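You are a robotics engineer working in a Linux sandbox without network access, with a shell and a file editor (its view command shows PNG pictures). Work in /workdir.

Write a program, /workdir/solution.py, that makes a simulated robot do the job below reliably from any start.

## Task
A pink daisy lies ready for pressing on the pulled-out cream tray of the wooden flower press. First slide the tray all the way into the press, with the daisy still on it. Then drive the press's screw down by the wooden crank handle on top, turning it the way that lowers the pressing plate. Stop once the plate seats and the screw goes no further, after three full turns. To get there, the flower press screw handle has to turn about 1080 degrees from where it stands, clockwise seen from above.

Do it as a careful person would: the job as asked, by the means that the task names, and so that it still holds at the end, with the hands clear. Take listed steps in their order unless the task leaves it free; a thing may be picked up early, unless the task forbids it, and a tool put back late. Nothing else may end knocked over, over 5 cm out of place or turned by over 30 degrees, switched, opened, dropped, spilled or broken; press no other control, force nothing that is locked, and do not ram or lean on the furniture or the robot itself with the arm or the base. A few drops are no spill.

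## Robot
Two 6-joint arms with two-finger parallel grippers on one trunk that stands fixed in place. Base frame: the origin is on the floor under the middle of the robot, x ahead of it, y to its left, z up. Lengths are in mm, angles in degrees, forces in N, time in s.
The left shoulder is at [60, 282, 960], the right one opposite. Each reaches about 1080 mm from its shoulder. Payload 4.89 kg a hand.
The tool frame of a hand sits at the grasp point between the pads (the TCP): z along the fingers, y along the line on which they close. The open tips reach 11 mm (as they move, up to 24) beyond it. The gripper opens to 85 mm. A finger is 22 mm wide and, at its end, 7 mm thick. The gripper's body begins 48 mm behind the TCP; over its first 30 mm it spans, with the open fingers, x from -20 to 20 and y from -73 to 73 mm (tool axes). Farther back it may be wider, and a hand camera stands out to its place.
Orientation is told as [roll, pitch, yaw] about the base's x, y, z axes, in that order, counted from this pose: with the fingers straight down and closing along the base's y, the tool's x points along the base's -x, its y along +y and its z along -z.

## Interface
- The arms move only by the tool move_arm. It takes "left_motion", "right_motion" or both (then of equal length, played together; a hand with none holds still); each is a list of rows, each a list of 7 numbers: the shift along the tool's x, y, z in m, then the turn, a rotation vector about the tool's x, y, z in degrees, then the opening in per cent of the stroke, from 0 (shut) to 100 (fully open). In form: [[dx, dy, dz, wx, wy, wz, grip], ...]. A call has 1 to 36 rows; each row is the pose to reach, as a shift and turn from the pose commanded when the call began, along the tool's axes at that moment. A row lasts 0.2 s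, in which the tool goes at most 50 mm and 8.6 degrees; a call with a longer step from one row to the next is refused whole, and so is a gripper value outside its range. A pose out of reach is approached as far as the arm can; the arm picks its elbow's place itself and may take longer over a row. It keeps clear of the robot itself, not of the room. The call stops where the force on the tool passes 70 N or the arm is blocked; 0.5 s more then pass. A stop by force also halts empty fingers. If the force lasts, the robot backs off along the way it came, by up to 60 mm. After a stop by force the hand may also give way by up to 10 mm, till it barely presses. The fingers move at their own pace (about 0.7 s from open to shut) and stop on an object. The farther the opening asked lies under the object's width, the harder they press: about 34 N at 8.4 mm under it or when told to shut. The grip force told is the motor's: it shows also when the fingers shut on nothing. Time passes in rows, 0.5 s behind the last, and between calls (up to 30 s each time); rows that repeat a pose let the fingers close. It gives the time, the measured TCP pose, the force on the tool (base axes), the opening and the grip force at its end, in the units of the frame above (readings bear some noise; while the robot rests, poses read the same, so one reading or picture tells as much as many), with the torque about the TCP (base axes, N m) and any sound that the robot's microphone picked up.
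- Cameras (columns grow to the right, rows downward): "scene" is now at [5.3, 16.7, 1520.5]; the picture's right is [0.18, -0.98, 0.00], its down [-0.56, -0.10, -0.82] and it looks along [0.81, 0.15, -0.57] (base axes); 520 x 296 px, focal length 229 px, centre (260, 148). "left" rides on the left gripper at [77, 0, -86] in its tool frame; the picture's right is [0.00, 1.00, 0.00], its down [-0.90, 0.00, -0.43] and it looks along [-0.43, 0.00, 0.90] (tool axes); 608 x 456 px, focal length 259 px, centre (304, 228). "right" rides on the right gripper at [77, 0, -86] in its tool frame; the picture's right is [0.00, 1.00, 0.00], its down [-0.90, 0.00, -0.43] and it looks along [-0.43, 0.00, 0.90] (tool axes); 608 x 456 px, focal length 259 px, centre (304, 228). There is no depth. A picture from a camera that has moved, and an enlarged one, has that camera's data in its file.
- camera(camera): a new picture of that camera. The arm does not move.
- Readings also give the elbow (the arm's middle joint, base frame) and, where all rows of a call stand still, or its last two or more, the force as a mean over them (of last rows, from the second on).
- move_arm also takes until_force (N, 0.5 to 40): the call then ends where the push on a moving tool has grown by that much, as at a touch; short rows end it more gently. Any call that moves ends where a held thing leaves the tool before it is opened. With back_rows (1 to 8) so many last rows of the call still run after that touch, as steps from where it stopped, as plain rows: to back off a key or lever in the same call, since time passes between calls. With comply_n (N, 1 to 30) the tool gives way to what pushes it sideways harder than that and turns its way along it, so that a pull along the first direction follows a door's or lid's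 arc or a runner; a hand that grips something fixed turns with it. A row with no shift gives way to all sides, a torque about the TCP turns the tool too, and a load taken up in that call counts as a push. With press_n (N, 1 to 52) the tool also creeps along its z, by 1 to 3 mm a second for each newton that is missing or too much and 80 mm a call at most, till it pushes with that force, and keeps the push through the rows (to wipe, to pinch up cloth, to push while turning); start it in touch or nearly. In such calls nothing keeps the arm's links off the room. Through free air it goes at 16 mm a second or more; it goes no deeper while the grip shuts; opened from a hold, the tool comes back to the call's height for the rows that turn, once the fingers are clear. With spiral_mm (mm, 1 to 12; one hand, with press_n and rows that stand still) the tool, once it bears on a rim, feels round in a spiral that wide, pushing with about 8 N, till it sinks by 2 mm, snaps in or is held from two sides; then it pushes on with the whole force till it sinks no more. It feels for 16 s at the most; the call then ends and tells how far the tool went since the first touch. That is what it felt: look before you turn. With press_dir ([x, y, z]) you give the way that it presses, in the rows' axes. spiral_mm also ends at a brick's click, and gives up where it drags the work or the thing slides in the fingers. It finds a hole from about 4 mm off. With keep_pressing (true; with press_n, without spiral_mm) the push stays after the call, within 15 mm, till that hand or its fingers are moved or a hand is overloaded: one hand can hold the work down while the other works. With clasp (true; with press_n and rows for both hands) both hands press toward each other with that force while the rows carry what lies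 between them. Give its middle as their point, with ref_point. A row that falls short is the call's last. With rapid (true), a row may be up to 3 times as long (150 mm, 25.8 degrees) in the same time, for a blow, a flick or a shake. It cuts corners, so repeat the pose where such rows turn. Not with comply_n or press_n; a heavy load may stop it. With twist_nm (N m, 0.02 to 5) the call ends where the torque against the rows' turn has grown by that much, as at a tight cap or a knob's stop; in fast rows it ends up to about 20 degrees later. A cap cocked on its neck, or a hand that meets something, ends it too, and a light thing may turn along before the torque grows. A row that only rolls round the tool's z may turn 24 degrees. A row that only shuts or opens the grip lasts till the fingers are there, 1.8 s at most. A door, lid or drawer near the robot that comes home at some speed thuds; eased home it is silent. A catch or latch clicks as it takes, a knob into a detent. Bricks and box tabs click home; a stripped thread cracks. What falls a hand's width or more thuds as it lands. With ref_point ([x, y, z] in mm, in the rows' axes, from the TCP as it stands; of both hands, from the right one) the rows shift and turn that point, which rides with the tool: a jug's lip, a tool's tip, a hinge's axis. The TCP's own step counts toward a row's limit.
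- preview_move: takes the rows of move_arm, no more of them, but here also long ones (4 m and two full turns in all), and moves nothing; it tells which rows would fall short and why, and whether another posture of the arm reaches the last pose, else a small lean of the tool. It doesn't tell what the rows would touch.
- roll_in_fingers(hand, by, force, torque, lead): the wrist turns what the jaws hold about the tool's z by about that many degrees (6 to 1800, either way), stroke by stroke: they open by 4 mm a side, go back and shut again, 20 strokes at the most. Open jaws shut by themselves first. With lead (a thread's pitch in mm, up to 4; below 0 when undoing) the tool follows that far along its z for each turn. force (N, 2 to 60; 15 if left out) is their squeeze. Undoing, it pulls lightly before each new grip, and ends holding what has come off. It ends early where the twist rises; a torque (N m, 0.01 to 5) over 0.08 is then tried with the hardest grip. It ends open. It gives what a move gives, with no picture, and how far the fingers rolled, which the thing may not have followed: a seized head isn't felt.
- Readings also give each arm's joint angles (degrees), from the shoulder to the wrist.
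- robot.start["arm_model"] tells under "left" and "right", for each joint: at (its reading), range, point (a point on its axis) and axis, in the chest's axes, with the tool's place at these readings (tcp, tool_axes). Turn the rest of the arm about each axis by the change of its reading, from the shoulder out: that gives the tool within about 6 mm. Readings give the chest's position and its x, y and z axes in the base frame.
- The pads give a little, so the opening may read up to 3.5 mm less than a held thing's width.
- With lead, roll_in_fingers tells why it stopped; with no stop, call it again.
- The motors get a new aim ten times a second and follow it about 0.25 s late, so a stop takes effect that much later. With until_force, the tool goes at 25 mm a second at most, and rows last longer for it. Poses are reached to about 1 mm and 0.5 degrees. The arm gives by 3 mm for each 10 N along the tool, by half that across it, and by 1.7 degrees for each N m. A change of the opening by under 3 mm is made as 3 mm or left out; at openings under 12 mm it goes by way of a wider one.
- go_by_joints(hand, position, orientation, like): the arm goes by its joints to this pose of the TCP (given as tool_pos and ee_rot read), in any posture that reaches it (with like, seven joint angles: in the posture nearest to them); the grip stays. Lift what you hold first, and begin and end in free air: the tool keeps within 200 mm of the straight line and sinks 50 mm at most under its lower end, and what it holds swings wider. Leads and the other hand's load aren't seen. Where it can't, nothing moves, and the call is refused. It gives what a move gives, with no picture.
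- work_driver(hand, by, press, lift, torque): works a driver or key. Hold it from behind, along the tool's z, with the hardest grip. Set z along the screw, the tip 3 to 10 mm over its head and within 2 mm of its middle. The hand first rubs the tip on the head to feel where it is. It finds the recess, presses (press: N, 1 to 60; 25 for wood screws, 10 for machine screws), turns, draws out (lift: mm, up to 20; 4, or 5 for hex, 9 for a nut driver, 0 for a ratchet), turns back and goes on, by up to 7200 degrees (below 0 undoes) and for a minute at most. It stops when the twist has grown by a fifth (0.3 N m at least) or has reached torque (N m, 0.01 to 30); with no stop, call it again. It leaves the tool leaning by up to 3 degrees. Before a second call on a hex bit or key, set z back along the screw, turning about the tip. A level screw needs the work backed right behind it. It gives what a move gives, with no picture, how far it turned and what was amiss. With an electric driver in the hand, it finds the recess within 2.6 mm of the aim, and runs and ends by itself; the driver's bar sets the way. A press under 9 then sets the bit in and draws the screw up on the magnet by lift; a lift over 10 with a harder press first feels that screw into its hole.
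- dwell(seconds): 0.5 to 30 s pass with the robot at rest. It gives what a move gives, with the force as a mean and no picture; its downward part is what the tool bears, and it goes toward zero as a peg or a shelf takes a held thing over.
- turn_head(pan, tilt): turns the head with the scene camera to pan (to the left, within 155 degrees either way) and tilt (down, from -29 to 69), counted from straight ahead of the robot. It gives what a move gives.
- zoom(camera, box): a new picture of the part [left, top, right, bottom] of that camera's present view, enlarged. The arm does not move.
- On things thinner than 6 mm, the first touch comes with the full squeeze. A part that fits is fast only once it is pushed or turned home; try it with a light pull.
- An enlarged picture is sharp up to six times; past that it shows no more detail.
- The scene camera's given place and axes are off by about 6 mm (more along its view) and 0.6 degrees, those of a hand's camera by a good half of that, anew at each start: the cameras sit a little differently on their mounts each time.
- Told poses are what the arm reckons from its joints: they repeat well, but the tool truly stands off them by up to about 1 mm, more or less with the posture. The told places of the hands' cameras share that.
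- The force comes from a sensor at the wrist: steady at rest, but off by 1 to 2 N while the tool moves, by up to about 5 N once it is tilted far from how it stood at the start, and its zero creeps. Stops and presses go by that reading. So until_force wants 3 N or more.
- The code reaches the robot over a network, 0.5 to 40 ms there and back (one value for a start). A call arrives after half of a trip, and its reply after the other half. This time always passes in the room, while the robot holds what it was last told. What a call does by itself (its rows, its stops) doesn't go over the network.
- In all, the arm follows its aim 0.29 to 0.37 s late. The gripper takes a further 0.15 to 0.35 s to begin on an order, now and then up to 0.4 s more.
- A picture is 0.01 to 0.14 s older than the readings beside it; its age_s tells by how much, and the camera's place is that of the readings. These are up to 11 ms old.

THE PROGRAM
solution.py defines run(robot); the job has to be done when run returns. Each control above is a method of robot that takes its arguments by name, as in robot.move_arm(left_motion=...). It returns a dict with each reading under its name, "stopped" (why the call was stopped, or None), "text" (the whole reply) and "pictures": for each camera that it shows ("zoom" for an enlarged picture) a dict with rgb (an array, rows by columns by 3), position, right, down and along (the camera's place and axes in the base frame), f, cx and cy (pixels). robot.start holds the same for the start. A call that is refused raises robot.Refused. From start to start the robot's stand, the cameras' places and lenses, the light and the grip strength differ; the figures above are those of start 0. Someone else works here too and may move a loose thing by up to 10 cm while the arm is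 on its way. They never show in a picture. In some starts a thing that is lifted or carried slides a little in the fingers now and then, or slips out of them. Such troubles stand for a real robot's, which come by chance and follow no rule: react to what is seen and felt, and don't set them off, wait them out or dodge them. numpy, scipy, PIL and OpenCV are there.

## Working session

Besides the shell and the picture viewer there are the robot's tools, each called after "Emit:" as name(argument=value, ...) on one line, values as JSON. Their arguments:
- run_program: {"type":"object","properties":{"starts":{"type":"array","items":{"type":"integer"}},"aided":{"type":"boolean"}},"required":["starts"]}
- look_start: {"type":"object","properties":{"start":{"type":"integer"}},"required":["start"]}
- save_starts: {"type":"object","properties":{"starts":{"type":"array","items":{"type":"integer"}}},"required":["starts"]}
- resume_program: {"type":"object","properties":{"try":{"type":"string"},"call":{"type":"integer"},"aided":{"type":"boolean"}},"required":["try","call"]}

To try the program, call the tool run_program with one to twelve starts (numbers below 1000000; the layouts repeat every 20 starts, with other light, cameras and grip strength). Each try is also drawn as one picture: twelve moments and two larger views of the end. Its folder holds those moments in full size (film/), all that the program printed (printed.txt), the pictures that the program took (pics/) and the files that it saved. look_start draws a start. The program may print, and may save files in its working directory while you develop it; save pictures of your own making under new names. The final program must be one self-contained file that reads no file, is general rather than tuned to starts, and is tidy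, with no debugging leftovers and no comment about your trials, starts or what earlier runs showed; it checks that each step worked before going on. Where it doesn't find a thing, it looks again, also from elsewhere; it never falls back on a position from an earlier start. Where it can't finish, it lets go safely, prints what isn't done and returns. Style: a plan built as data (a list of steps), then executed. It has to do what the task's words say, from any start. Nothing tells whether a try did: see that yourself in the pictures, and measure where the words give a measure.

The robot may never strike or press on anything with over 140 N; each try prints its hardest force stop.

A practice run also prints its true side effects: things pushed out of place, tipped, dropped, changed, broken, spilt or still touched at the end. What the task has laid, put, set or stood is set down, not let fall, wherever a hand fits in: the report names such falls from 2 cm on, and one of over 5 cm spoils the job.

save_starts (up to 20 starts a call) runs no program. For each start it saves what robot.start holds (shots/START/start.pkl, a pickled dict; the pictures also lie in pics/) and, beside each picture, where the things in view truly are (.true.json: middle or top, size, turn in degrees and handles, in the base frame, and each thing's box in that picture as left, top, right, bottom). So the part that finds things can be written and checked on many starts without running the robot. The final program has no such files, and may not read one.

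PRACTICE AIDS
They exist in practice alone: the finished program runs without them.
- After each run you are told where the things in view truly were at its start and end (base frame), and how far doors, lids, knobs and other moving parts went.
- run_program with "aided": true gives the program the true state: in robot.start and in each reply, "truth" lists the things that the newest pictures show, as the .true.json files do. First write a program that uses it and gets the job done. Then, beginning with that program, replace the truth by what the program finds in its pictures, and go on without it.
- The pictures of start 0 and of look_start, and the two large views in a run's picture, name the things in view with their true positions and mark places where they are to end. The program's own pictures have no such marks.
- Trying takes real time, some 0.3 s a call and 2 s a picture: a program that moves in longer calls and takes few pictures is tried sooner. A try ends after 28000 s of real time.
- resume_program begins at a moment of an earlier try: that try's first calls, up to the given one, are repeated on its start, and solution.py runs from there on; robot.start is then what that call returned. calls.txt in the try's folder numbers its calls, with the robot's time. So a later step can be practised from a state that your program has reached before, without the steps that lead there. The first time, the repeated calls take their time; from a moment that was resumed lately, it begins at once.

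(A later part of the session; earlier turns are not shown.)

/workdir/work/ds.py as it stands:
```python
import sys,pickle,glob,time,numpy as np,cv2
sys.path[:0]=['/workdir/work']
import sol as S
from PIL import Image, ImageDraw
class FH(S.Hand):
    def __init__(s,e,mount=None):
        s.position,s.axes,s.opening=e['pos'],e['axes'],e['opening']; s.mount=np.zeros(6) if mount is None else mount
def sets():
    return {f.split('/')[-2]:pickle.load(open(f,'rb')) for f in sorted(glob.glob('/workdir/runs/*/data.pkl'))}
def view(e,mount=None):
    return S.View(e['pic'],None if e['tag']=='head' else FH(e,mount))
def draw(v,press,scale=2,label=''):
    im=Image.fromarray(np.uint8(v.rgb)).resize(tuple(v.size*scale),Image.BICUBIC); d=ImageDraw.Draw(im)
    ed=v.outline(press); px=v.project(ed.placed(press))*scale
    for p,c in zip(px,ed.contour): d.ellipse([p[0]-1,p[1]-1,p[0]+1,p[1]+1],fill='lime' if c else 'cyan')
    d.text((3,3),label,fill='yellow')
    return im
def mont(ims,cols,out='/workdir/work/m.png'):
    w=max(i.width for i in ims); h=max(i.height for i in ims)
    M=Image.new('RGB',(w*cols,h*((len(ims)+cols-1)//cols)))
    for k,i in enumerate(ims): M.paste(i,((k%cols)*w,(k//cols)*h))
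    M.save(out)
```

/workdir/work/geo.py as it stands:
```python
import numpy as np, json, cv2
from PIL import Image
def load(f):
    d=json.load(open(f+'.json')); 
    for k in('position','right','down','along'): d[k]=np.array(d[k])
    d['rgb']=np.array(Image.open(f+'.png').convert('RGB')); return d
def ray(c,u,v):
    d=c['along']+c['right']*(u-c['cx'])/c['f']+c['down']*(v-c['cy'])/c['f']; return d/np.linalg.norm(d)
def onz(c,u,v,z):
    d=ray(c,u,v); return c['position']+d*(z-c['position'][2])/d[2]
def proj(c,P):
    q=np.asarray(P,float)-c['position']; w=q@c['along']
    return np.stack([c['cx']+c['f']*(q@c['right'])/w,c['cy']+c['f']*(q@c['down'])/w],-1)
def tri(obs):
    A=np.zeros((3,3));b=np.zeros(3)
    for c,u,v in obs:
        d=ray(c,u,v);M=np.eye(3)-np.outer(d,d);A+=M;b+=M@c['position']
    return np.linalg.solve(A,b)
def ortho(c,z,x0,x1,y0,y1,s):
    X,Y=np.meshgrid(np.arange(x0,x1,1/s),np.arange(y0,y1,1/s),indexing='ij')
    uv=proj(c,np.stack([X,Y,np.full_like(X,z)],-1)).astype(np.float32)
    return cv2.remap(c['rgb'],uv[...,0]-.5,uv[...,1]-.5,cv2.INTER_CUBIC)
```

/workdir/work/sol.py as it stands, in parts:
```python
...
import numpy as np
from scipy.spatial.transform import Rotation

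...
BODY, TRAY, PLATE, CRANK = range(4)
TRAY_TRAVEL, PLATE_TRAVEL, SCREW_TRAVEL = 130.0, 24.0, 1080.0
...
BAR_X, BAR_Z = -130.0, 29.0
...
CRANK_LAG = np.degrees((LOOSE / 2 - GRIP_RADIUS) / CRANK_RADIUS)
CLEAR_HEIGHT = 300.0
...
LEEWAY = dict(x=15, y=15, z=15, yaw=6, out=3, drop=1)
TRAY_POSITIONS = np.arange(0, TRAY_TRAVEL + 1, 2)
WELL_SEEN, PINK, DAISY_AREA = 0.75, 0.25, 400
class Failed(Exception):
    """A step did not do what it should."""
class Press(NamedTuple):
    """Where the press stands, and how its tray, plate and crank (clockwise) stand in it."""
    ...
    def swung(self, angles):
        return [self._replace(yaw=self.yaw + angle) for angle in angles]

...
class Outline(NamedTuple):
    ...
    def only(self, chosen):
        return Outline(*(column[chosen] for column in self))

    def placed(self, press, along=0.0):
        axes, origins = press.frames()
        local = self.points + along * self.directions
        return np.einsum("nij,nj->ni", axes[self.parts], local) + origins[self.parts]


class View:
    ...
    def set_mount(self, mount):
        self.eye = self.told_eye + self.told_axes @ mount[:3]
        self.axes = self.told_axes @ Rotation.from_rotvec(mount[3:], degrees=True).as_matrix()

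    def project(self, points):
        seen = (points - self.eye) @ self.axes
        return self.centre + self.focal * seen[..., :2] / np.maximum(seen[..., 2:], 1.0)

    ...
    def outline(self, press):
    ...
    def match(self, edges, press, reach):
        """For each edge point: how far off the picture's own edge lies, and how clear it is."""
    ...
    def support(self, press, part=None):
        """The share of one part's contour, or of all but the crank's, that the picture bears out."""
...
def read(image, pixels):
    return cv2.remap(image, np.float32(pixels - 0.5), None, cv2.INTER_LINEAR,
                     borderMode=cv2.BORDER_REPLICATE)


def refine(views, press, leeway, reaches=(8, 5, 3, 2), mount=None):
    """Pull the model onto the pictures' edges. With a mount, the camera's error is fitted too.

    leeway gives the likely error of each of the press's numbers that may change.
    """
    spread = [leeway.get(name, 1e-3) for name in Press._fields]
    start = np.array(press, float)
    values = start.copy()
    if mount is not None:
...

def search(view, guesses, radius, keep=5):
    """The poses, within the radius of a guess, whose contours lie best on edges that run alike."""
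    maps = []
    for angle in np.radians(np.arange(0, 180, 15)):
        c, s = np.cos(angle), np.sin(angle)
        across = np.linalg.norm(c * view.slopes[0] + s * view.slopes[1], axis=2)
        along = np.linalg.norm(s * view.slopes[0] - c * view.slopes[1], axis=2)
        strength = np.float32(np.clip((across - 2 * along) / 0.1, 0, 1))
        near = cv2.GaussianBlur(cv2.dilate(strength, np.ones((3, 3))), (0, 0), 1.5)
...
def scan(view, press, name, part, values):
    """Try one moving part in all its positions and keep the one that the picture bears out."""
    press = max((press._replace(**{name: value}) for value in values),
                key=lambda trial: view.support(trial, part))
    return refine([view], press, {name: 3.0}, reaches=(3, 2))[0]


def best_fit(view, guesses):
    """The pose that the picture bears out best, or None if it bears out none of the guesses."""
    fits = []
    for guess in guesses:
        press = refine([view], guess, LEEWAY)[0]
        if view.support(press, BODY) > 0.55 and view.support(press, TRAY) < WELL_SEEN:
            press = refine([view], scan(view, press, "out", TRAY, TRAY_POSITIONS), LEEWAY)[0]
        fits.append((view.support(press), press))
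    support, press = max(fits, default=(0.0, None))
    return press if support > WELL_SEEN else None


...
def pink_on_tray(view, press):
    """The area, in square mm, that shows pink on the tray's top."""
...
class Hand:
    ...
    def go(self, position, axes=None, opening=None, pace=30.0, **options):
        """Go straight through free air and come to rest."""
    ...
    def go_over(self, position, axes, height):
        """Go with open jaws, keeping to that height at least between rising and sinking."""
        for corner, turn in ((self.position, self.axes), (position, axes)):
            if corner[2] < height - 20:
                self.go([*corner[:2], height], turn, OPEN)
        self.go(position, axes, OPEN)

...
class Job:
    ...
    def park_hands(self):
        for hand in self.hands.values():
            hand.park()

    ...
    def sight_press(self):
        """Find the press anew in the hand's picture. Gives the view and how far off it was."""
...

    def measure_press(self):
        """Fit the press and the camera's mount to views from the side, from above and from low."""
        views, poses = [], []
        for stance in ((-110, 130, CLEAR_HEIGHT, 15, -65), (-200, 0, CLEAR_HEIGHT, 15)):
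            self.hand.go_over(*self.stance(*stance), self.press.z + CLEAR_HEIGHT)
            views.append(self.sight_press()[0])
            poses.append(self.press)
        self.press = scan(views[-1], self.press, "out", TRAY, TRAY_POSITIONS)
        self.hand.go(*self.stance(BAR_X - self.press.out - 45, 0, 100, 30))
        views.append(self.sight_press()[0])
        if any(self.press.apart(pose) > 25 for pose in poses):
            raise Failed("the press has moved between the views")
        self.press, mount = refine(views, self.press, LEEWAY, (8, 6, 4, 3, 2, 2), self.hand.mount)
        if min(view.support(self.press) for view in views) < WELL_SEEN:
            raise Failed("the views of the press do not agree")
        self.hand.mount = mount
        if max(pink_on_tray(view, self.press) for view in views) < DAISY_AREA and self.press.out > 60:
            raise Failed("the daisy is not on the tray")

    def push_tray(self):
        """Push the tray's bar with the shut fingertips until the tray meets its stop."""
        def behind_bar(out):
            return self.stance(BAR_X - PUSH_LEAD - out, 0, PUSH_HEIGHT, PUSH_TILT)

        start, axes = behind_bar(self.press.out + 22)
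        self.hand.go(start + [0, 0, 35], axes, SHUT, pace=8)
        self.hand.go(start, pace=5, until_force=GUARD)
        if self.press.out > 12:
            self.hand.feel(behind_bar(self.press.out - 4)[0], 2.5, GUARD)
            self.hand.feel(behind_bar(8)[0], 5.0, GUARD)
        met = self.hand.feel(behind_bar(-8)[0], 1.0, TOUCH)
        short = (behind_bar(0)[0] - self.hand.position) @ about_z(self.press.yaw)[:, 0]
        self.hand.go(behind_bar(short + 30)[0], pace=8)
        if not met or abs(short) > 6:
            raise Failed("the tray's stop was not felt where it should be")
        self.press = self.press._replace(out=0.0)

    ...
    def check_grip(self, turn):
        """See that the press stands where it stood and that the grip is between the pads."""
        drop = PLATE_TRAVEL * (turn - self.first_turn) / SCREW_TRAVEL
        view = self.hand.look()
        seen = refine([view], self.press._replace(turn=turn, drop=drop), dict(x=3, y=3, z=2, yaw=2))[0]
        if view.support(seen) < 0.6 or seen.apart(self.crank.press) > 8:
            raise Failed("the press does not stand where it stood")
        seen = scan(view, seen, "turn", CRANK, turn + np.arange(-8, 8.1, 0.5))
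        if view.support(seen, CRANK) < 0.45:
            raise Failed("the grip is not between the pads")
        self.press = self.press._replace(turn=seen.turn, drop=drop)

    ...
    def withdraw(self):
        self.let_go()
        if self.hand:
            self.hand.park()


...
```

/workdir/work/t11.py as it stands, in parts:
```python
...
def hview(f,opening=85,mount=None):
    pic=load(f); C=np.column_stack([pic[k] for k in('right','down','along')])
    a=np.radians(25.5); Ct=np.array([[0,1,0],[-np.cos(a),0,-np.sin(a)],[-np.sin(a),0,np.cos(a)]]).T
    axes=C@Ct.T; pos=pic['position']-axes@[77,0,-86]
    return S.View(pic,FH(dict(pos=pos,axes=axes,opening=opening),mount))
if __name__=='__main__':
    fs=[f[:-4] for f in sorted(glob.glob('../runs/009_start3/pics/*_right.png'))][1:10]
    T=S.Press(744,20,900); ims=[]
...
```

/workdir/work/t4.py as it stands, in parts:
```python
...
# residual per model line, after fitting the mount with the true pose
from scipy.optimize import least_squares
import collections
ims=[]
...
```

```bash
cd /workdir/work && python3 - <<'EOF'
s=open('sol.py').read()
a=s.index('def refine(views'); b=s.index('def search(view')
s=s[:a]+'''def refine(view, press, leeway, reaches=(8, 5, 3, 2)):
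    """Pull the model onto the picture's edges.

    leeway gives the likely error of each of the press's numbers that may change.
    """
    prior = np.array([leeway.get(name, 1e-3) for name in Press._fields]) ** -2.0
    start = np.array(press, float)
    for reach in reaches:
        edges, values = view.outline(press), np.array(press, float)
        pixels, across, offsets, clarity = view.match(edges, press, reach)
        slopes = np.column_stack([
            np.sum((view.project(edges.placed(Press(*values + nudge / 100))) - pixels) * across, 1) * 100
            for nudge in np.eye(len(values))])
        weights = 0.1 * clarity * np.where(edges.contour, 1.0, 0.3)
        step = np.zeros(len(values))
        for _ in range(8):
            misses = (slopes @ step - offsets) / max(0.8, reach / 3)
            weighted = slopes.T * (weights / (1 + misses ** 2))
            step = np.linalg.solve(weighted @ slopes + np.diag(prior),
                                   weighted @ offsets + prior * (start - values))
        press = Press(*values + step)
    return press


def calibrate(views, poses):
    """One pose of the press and the error of the camera's mount, from each view's own pose."""
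    matches = []
    for view, pose in zip(views, poses):
        edges = view.outline(pose)
        edges = edges.only(edges.contour & (edges.parts != CRANK))
        pixels, across, offsets, clarity = view.match(edges, pose, 3.0)
        matches.append((view, edges, pixels + offsets[:, None] * across, across * clarity[:, None]))

    def pose_of(numbers):
        return Press(*numbers[6:])

    def misses(numbers):
        found = [3 * numbers[:6] / MOUNT_LEEWAY]
        for view, edges, pixels, across in matches:
            view.set_mount(numbers[:6])
            found.append(np.sum((view.project(edges.placed(pose_of(numbers))) - pixels) * across, 1))
        return np.concatenate(found)

    numbers = least_squares(misses, np.append(np.zeros(6), poses[-1][:6])).x
    for view in views:
        view.set_mount(numbers[:6])
    return pose_of(numbers), numbers[:6]


'''+s[b:]
s=s.replace("refine([view], ","refine(view, ")
s=s.replace("reaches=(3, 2))[0]","reaches=(3, 2))").replace("guess, LEEWAY)[0]","guess, LEEWAY)").replace("TRAY_POSITIONS), LEEWAY)[0]","TRAY_POSITIONS), LEEWAY)").replace("z=2, yaw=2))[0]","z=2, yaw=2))")
s=s.replace("from scipy.spatial","from scipy.optimize import least_squares\nfrom scipy.spatial")
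s=s.replace("TRAY_POSITIONS = ","MOUNT_LEEWAY = np.array([3.5, 3.5, 4.0, 0.2, 0.2, 0.2])\nTRAY_POSITIONS = ")
a=s.index('    def measure_press(self):'); b=s.index('    def push_tray(self):')
s=s[:a]+'''    def measure_press(self):
        """Fit the press and the camera's mount to views from the side, from above and from low."""
        views, poses = [], []
        for stance in ((-110, 130, CLEAR_HEIGHT, 15, -65), (-200, 0, CLEAR_HEIGHT, 15)):
            self.hand.go_over(*self.stance(*stance), self.press.z + CLEAR_HEIGHT)
            views.append(self.sight_press()[0])
            self.press = scan(views[-1], self.press, "out", TRAY, TRAY_POSITIONS)
            poses.append(self.press)
        self.hand.go(*self.stance(BAR_X - self.press.out - 45, 0, 100, 30))
        views.append(self.sight_press()[0])
        press, mount = calibrate(views, poses + [self.press])
        if np.any(abs(mount) > 4 * MOUNT_LEEWAY) or min(v.support(press) for v in views) < WELL_SEEN:
            raise Failed("the views of the press do not agree")
        self.press, self.hand.mount = press._replace(turn=self.press.turn), mount
        if press.out > 60 and max(pink_on_tray(view, press) for view in views) < DAISY_AREA:
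            raise Failed("the daisy is not on the tray")

'''+s[b:]
open('sol.py','w').write(s)
EOF
grep -n "refine(" sol.py
cat > t13.py <<'EOF'
from t11 import *
cases=[]
for n,d in sets().items(): cases.append((n,S.Press(*d[1]['press']),[view(e) for e in d[1:4]]))
for r,side,T in (('009_start3','right',(744,20)),('009_start0','left',(694,20)),('009_start2','left',(794,20)),('008_start109','left',(744,70)),('008_start110','left',(794,20)),('008_start111','left',(744,20)),('008_start112','left',(694,20))):
    fs=[f[:-4] for f in sorted(glob.glob(f'../runs/{r}/pics/*_{side}.png'))][1:4]
    cases.append((r,S.Press(*T,900),[hview(f) for f in fs]))
E=[]
for n,T,vs in cases:
    ps=[S.best_fit(v,[T]+S.search(v,T.swung((-4,0,4)),30)) for v in vs]
    t=time.time(); p,m=S.calibrate(vs,ps); E.append(np.subtract(p,T))
    print(n,np.round(np.subtract(p,T),1),m.round(2),[round(float(v.support(p)),2) for v in vs],round(time.time()-t,2))
print(np.mean(E,0).round(2),np.std(E,0).round(2))
EOF
python3 t13.py
```

```text
248:def refine(view, press, leeway, reaches=(8, 5, 3, 2)):
332:    return refine(view, press, {name: 3.0}, reaches=(3, 2))
339:        press = refine(view, guess, LEEWAY)
341:            press = refine(view, scan(view, press, "out", TRAY, TRAY_POSITIONS), LEEWAY)
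650:        seen = refine(view, self.press._replace(turn=turn, drop=drop), dict(x=3, y=3, z=2, yaw=2))
007_start2 [-1.7  0.6 -2.5 -0.   0.2 -1.   0. ] [-1.96 -3.28 -4.75 -0.13 -0.08 -0.12] [0.94, 0.96, 0.98] 0.04
007_start3 [ 0.3  0.3 -0.6  0.1  0.6 -1.3  0. ] [ 1.04  1.46 -2.13 -0.26  0.08  0.1 ] [0.95, 0.98, 0.98] 0.04
007_start4 [ 0.3  1.1 -0.5 -0.1  0.7 -0.9  0. ] [-1.69 -3.34 -6.18 -0.06  0.01 -0.03] [0.96, 0.97, 0.98] 0.04
007_start5 [ 0.5  0.5 -1.2  0.1  0.4 -0.6  0. ] [ 3.31  1.27 -3.11 -0.07  0.05  0.01] [0.94, 0.98, 0.95] 0.04
007_start6 [ 0.2  0.2  1.6 -0.2  0.5 -0.5  0. ] [ 6.91 -0.61 -1.21  0.05  0.   -0.22] [0.94, 0.96, 0.97] 0.04
007_start7 [-1.1  0.1 -2.1 -0.   0.4 -0.7  0. ] [ 2.64 -1.86 -1.52 -0.05  0.05 -0.  ] [0.94, 0.96, 0.97] 0.03
009_start3 [ 0.5 -1.2  2.7 -0.3  0.8 -0.9  0. ] [ 6.32  1.36  5.35 -0.07  0.08 -0.14] [0.97, 0.97, 0.98] 0.03
009_start0 [-1.   0.7 -0.8  0.1  0.7 -0.6  0. ] [-0.91  1.98 -1.9  -0.12 -0.15  0.04] [0.92, 0.96, 0.97] 0.04
009_start2 [-1.2  0.9 -0.1 -0.   1.  -0.4  0. ] [-1.6  -0.6  -6.38  0.08 -0.08 -0.12] [0.94, 0.95, 0.97] 0.04
008_start109 [-0.9 -0.5 -2.6 -0.   0.1 -0.6  0. ] [ 1.27 -1.7  -5.46  0.13 -0.    0.09] [0.94, 0.97, 0.98] 0.03
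008_start110 [ 1.4 -1.  -0.5  0.1  0.6 -0.9  0. ] [-2.89 -4.94 -5.86  0.19  0.09  0.24] [0.96, 0.97, 0.99] 0.04
008_start111 [-0.6 -0.2 -0.4 -0.2  0.5 -0.6  0. ] [ 0.51  2.19 -0.93 -0.08  0.01 -0.02] [0.95, 0.96, 0.98] 0.04
008_start112 [ 1.3 -0.6  2.8 -0.3  1.1 -0.3  0. ] [ 1.18 -1.73 -3.27 -0.04  0.08  0.12] [0.95, 0.96, 0.98] 0.03
[-0.14  0.08 -0.32 -0.06  0.59 -0.71  0.  ] [0.96 0.69 1.68 0.14 0.27 0.26 0.  ]
```

```bash
cd /workdir/work && sed -n 1,60p sol.py && echo ... && sed -n '/^class Job/,$p' sol.py; awk 'length>105' sol.py; python3 -m pyflakes sol.py 2>/dev/null; wc -l sol.py
```

```text
"""Slide the flower press's tray home, then crank the screw down until the plate seats.

The press is found by fitting a model of its edges to the pictures. It stands loose on the
bench and is light, so every contact is made slowly and ends at a few newtons. The crank's
wooden grip does not spin: the jaws hold it loosely and follow it round in half turns.
Lengths are in mm, angles in degrees, forces in N.
"""
from itertools import product
from typing import Callable, NamedTuple

import cv2
import numpy as np
from scipy.optimize import least_squares
from scipy.spatial.transform import Rotation

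# The press in its own frame: origin on the bench under the screw, z up, tray out along -x.
BODY, TRAY, PLATE, CRANK = range(4)
TRAY_TRAVEL, PLATE_TRAVEL, SCREW_TRAVEL = 130.0, 24.0, 1080.0
TRAY_LOW, TRAY_HIGH = (-100, -75, 26), (70, 75, 32)
BAR_X, BAR_Z = -130.0, 29.0
CRANK_RADIUS, GRIP_RADIUS = 60.0, 10.0
DAISY_WIDTH = 52.0
BLOCKS = [  # part, low corner, high corner, rounding of the edges
    (BODY, (-90, -110, 4), (90, 110, 24), 2.5),
    (BODY, (-25, -110, 114), (25, 110, 142), 2.5),
    (TRAY, TRAY_LOW, TRAY_HIGH, 1.5),
    (PLATE, (-70, -80, 58), (70, 80, 74), 2.5),
]
RODS = [  # part, one end, other end, radius
    (BODY, (0, -95, 24), (0, -95, 114), 6),
    (BODY, (0, 95, 24), (0, 95, 114), 6),
    (TRAY, (BAR_X, -30, BAR_Z), (BAR_X, 30, BAR_Z), 4),
    (TRAY, (BAR_X, -30, BAR_Z), (-100, -30, BAR_Z), 4),
    (TRAY, (BAR_X, 30, BAR_Z), (-100, 30, BAR_Z), 4),
    (PLATE, (0, 0, 74), (0, 0, 103), 11),
    (CRANK, (-CRANK_RADIUS, 0, 184), (-8, 0, 184), 4),
    (CRANK, (-CRANK_RADIUS, 0, 186), (-CRANK_RADIUS, 0, 236), GRIP_RADIUS),
]

# The robot.
STROKE, MOST_ROWS = 85.0, 36
SHUT, LOOSE, OPEN = 0.0, 33.0, STROKE
FINGERS_DOWN = np.diag([-1.0, 1.0, -1.0])
PARKING = (350.0, 330.0, 1330.0)
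LOOKOUT = (400.0, 100.0, 1330.0)
HEAD_POSES = [(0, 38), (0, 52), (30, 40), (-30, 40), (0, 24), (55, 40), (-55, 40)]

# The work, in the press's frame.
PUSH_HEIGHT, PUSH_TILT, PUSH_LEAD = 37.0, 20.0, 18.5   # lead: from the TCP to the bar it touches
CRANK_HEIGHT, CRANK_TILTS = 219.0, (25.0, 35.0, 45.0)
WRIST_SWING = 55.0
CRANK_LAG = np.degrees((LOOSE / 2 - GRIP_RADIUS) / CRANK_RADIUS)
CLEAR_HEIGHT = 300.0
TOUCH, GUARD = 4.5, 6.0

# Seeing.
LEEWAY = dict(x=15, y=15, z=15, yaw=6, out=3, drop=1)
MOUNT_LEEWAY = np.array([3.5, 3.5, 4.0, 0.2, 0.2, 0.2])
TRAY_POSITIONS = np.arange(0, TRAY_TRAVEL + 1, 2)
WELL_SEEN, PINK, DAISY_AREA = 0.75, 0.25, 400
...
class Job:
    """The steps of the job, and what they have found out so far."""

    def __init__(self, robot):
        self.robot = robot
        self.hands = {side: Hand(robot, side, robot.start) for side in ("left", "right")}
        self.hand = self.press = self.crank = self.first_turn = None

    def park_hands(self):
        for hand in self.hands.values():
            hand.park()

    def views_of_bench(self):
        """One picture after another: from the head as it turns, then from each hand."""
        height, width = self.robot.start["pictures"]["scene"]["rgb"].shape[:2]
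        box = [width // 4, height // 4, 3 * width // 4, 3 * height // 4]
        for pan, tilt in HEAD_POSES:
            self.robot.turn_head(pan=pan, tilt=tilt)
            yield View(self.robot.zoom(camera="scene", box=box)["pictures"]["zoom"])
        for hand, tilt in product(self.hands.values(), (0, 15)):
            hand.go(np.multiply(LOOKOUT, (1, hand.outward, 1)), tool_axes(tilt, 0))
            view = hand.look()
            hand.park()
            yield view

    def find_press(self):
        """Look round for the press: near where it was just seen, or under a pink daisy."""
        for view in self.views_of_bench():
            guesses = search(view, self.press.swung(range(-42, 43, 6)), 160) if self.press else []
            for daisy in pink_flowers(view):
                guesses += search(view, presses_under(view, daisy), 70)
            press = best_fit(view, guesses)
            if press:
                self.press = press
                self.hand = self.hand or self.hands["left" if press.y > -40 else "right"]
                return
        raise Failed("the flower press is nowhere to be seen")

    def stance(self, x, y, z, tilt, yaw=0.0):
        """A pose of the hand, given in the press's frame for the left one."""
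        side = self.hand.outward
        return self.press.place((x, side * y, z)), tool_axes(tilt, self.press.yaw + side * yaw)

    def sight_press(self):
        """Find the press anew in the hand's picture. Gives the view and how far off it was."""
        view, before = self.hand.look(), self.press
        for radius, yaws in ((30, (-4, 0, 4)), (130, range(-36, 37, 4))):
            press = best_fit(view, [before] + search(view, before.swung(yaws), radius))
            if press:
                self.press = press
                return view, press.apart(before)
        raise Failed("the hand's camera does not show the press")

    def measure_press(self):
        """Fit the press and the camera's mount to views from the side, from above and from low."""
        views, poses = [], []
        for stance in ((-110, 130, CLEAR_HEIGHT, 15, -65), (-200, 0, CLEAR_HEIGHT, 15)):
            self.hand.go_over(*self.stance(*stance), self.press.z + CLEAR_HEIGHT)
            views.append(self.sight_press()[0])
            self.press = scan(views[-1], self.press, "out", TRAY, TRAY_POSITIONS)
            poses.append(self.press)
        self.hand.go(*self.stance(BAR_X - self.press.out - 45, 0, 100, 30))
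        views.append(self.sight_press()[0])
        press, mount = calibrate(views, poses + [self.press])
        if np.any(abs(mount) > 4 * MOUNT_LEEWAY) or min(v.support(press) for v in views) < WELL_SEEN:
            raise Failed("the views of the press do not agree")
        self.press, self.hand.mount = press._replace(turn=self.press.turn), mount
        if press.out > 60 and max(pink_on_tray(view, press) for view in views) < DAISY_AREA:
            raise Failed("the daisy is not on the tray")

    def push_tray(self):
        """Push the tray's bar with the shut fingertips until the tray meets its stop."""
        def behind_bar(out):
            return self.stance(BAR_X - PUSH_LEAD - out, 0, PUSH_HEIGHT, PUSH_TILT)

        start, axes = behind_bar(self.press.out + 22)
        self.hand.go(start + [0, 0, 35], axes, SHUT, pace=8)
        self.hand.go(start, pace=5, until_force=GUARD)
        if self.press.out > 12:
            self.hand.feel(behind_bar(self.press.out - 4)[0], 2.5, GUARD)
            self.hand.feel(behind_bar(8)[0], 5.0, GUARD)
        met = self.hand.feel(behind_bar(-8)[0], 1.0, TOUCH)
        short = (behind_bar(0)[0] - self.hand.position) @ about_z(self.press.yaw)[:, 0]
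        self.hand.go(behind_bar(short + 30)[0], pace=8)
        if not met or abs(short) > 6:
            raise Failed("the tray's stop was not felt where it should be")
        self.press = self.press._replace(out=0.0)

    def check_daisy(self):
        """Look in under the plate while it is up: the daisy has to have gone in on the tray."""
        if self.crank:
            return
        for stance in ((-190, 0, 90, 45), (-175, 0, 75, 50), (-190, 25, 100, 45, -8)):
            self.hand.go(*self.stance(*stance), OPEN, pace=12)
            view = self.sight_press()[0]
            if pink_on_tray(view, self.press) > DAISY_AREA:
                return
        raise Failed("the daisy does not show under the plate")

    def sight_crank(self):
        """Look down on the press until the crank shows. Gives the view and the press as seen."""
        for y, yaw in ((0, 0), (70, -30), (-70, 30)):
            self.hand.go_over(*self.stance(-140, y, CLEAR_HEIGHT, 20, yaw), self.press.z + CLEAR_HEIGHT)
            view = self.sight_press()[0]
            seen = scan(view, self.press, "turn", CRANK, np.arange(-180, 180, 1.5))
            if view.support(seen, CRANK) > 0.6:
                return view, seen
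        raise Failed("the crank does not show")

    def survey(self):
        """See that the tray is home, and how far the screw has been turned.

        The crank gives the angle, and the plate's height gives the number of whole turns.
        """
        view, seen = self.sight_crank()
        seen = scan(view, seen, "out", TRAY, TRAY_POSITIONS)
        if seen.out > 2.5:
            raise Failed("the tray is not all the way in")
        if self.first_turn is None:
            self.first_turn = seen.turn
        else:
            seen = scan(view, seen, "drop", PLATE, np.arange(0, PLATE_TRAVEL + 1))
        about = self.first_turn + SCREW_TRAVEL * seen.drop / PLATE_TRAVEL
        self.press = seen._replace(turn=about + wrap(seen.turn - about))

    def take_crank(self):
        """Lower the jaws round the wooden grip and close them until they hold it loosely."""
        self.crank = Crank(self.hand, self.press)
        grip, axes = self.crank.pose(self.press.turn)
        self.hand.go_over(grip - 70 * axes[:, 2], axes, self.press.z + CLEAR_HEIGHT - 20)
        if self.sight_press()[1] > 6:
            raise Failed("the press has moved under the hand")
        self.hand.go(grip, axes, pace=5, until_force=GUARD)
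        self.hand.go(grip, axes, LOOSE)
        self.check_grip(self.crank.angle)

    def check_grip(self, turn):
        """See that the press stands where it stood and that the grip is between the pads."""
        drop = PLATE_TRAVEL * (turn - self.first_turn) / SCREW_TRAVEL
        view = self.hand.look()
        seen = refine(view, self.press._replace(turn=turn, drop=drop), dict(x=3, y=3, z=2, yaw=2))
        if view.support(seen) < 0.6 or seen.apart(self.crank.press) > 8:
            raise Failed("the press does not stand where it stood")
        seen = scan(view, seen, "turn", CRANK, turn + np.arange(-8, 8.1, 0.5))
        if view.support(seen, CRANK) < 0.45:
            raise Failed("the grip is not between the pads")
        self.press = self.press._replace(turn=seen.turn, drop=drop)

    def turn_crank(self):
        """Crank in half turns until the plate is close to its seat."""
        goal, stalls = self.first_turn + SCREW_TRAVEL - 20, 0
        while self.crank.angle < goal - 3:
            before = self.crank.angle
            self.crank.advance(goal, 6.5, GUARD)
            self.check_grip(self.crank.angle - CRANK_LAG)
            stalls = stalls + 1 if self.crank.angle - before < 2 else 0
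            if stalls == 3:
                raise Failed("the screw is stuck before its third turn is done")

    def seat_plate(self):
        """Creep on until the screw stops, and stops again at the same place."""
        limit, stop = self.first_turn + SCREW_TRAVEL + 60, -np.inf
        for _ in range(12):
            if self.crank.angle > limit - 3:
                break
            if self.crank.advance(limit, 1.2, GUARD):
                if self.crank.angle - stop < 1.5:
                    self.press = self.press._replace(turn=self.crank.angle - CRANK_LAG, drop=PLATE_TRAVEL)
                    self.hand.go(*self.crank.pose(self.crank.angle - CRANK_LAG), pace=2)
                    return
                stop = self.crank.angle
        raise Failed("the screw's stop was not felt")

    def let_go(self):
        """Open the jaws and draw the hand back until it is clear above the press."""
        hand = self.hand
        if hand and hand.position[2] < self.press.z + CLEAR_HEIGHT - 20:
            hand.go(hand.position, opening=OPEN if hand.opening else SHUT)
            hand.go(hand.position - 70 * hand.axes[:, 2], pace=12)
            hand.go([*hand.position[:2], self.press.z + CLEAR_HEIGHT], opening=OPEN)

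    def check_plate(self):
        """See that the crank has made its three turns, the plate is down and the tray is in."""
        self.survey()
        if self.press.turn - self.first_turn < SCREW_TRAVEL - 8:
            raise Failed("the screw has not made its three turns")

    def withdraw(self):
        self.let_go()
        if self.hand:
            self.hand.park()


class Step(NamedTuple):
    name: str
    action: Callable
    again_from: Callable = None   # where the plan is taken up again if this step fails


PLAN = [
    Step("clear the view", Job.park_hands),
    Step("find the press", Job.find_press),
    Step("measure the press and see the daisy", Job.measure_press, Job.find_press),
    Step("slide the tray in", Job.push_tray, Job.find_press),
    Step("see the daisy in the press", Job.check_daisy, Job.find_press),
    Step("see the tray home and find the crank", Job.survey, Job.find_press),
    Step("take the crank's grip", Job.take_crank, Job.survey),
    Step("turn the crank", Job.turn_crank, Job.survey),
    Step("seat the plate", Job.seat_plate, Job.survey),
    Step("let go of the crank", Job.let_go),
    Step("see the plate down", Job.check_plate, Job.survey),
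    Step("take the hand away", Job.withdraw),
]
RETRIES = 8


def run(robot):
    job, index, retries = Job(robot), 0, RETRIES
    while index < len(PLAN):
        step = PLAN[index]
        try:
            step.action(job)
            index += 1
        except (Failed, robot.Refused) as trouble:
            print(f"could not {step.name}: {trouble}")
            try:
                job.withdraw()
            except (Failed, robot.Refused) as hindrance:
                print(f"could not take the hand away: {hindrance}")
                retries = 0
            if not (retries and step.again_from):
                print("not done:", "; ".join(rest.name for rest in PLAN[index:]))
                return
            retries -= 1
            index = [other.action for other in PLAN].index(step.again_from)
    print(f"The tray is in and the plate is seated; the crank turned "
          f"{job.press.turn - job.first_turn:.0f} degrees.")
        edges = edges.only(edges.contour & (edges.parts != CRANK if part is None else edges.parts == part))
                    self.press = self.press._replace(turn=self.crank.angle - CRANK_LAG, drop=PLATE_TRAVEL)
746 sol.py
```

```bash
cd /workdir/work && python3 - <<'EOF'
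s=open('sol.py').read()
s=s.replace('''        edges = edges.only(edges.contour & (edges.parts != CRANK if part is None else edges.parts == part))
''','''        wanted = edges.parts != CRANK if part is None else edges.parts == part
        edges = edges.only(edges.contour & wanted)
''')
s=s.replace('''                    self.press = self.press._replace(turn=self.crank.angle - CRANK_LAG, drop=PLATE_TRAVEL)
                    self.hand.go(*self.crank.pose(self.crank.angle - CRANK_LAG), pace=2)
''','''                    turn = self.crank.angle - CRANK_LAG
                    self.press = self.press._replace(turn=turn, drop=PLATE_TRAVEL)
                    self.hand.go(*self.crank.pose(turn), pace=2)
''')
s=s.replace('''    def park_hands(self):
''','''    def park_hands(self):
        """Take both hands out of the head's view of the bench."""
''')
s=s.replace('''    def withdraw(self):
''','''    def withdraw(self):
        """Let go of the press and park the working hand."""
''')
open('sol.py','w').write(s)
EOF
cp sol.py ../solution.py && python3 -c "import sol" && cp sol.py sol_v2.py && echo ok
```

```text
ok
```

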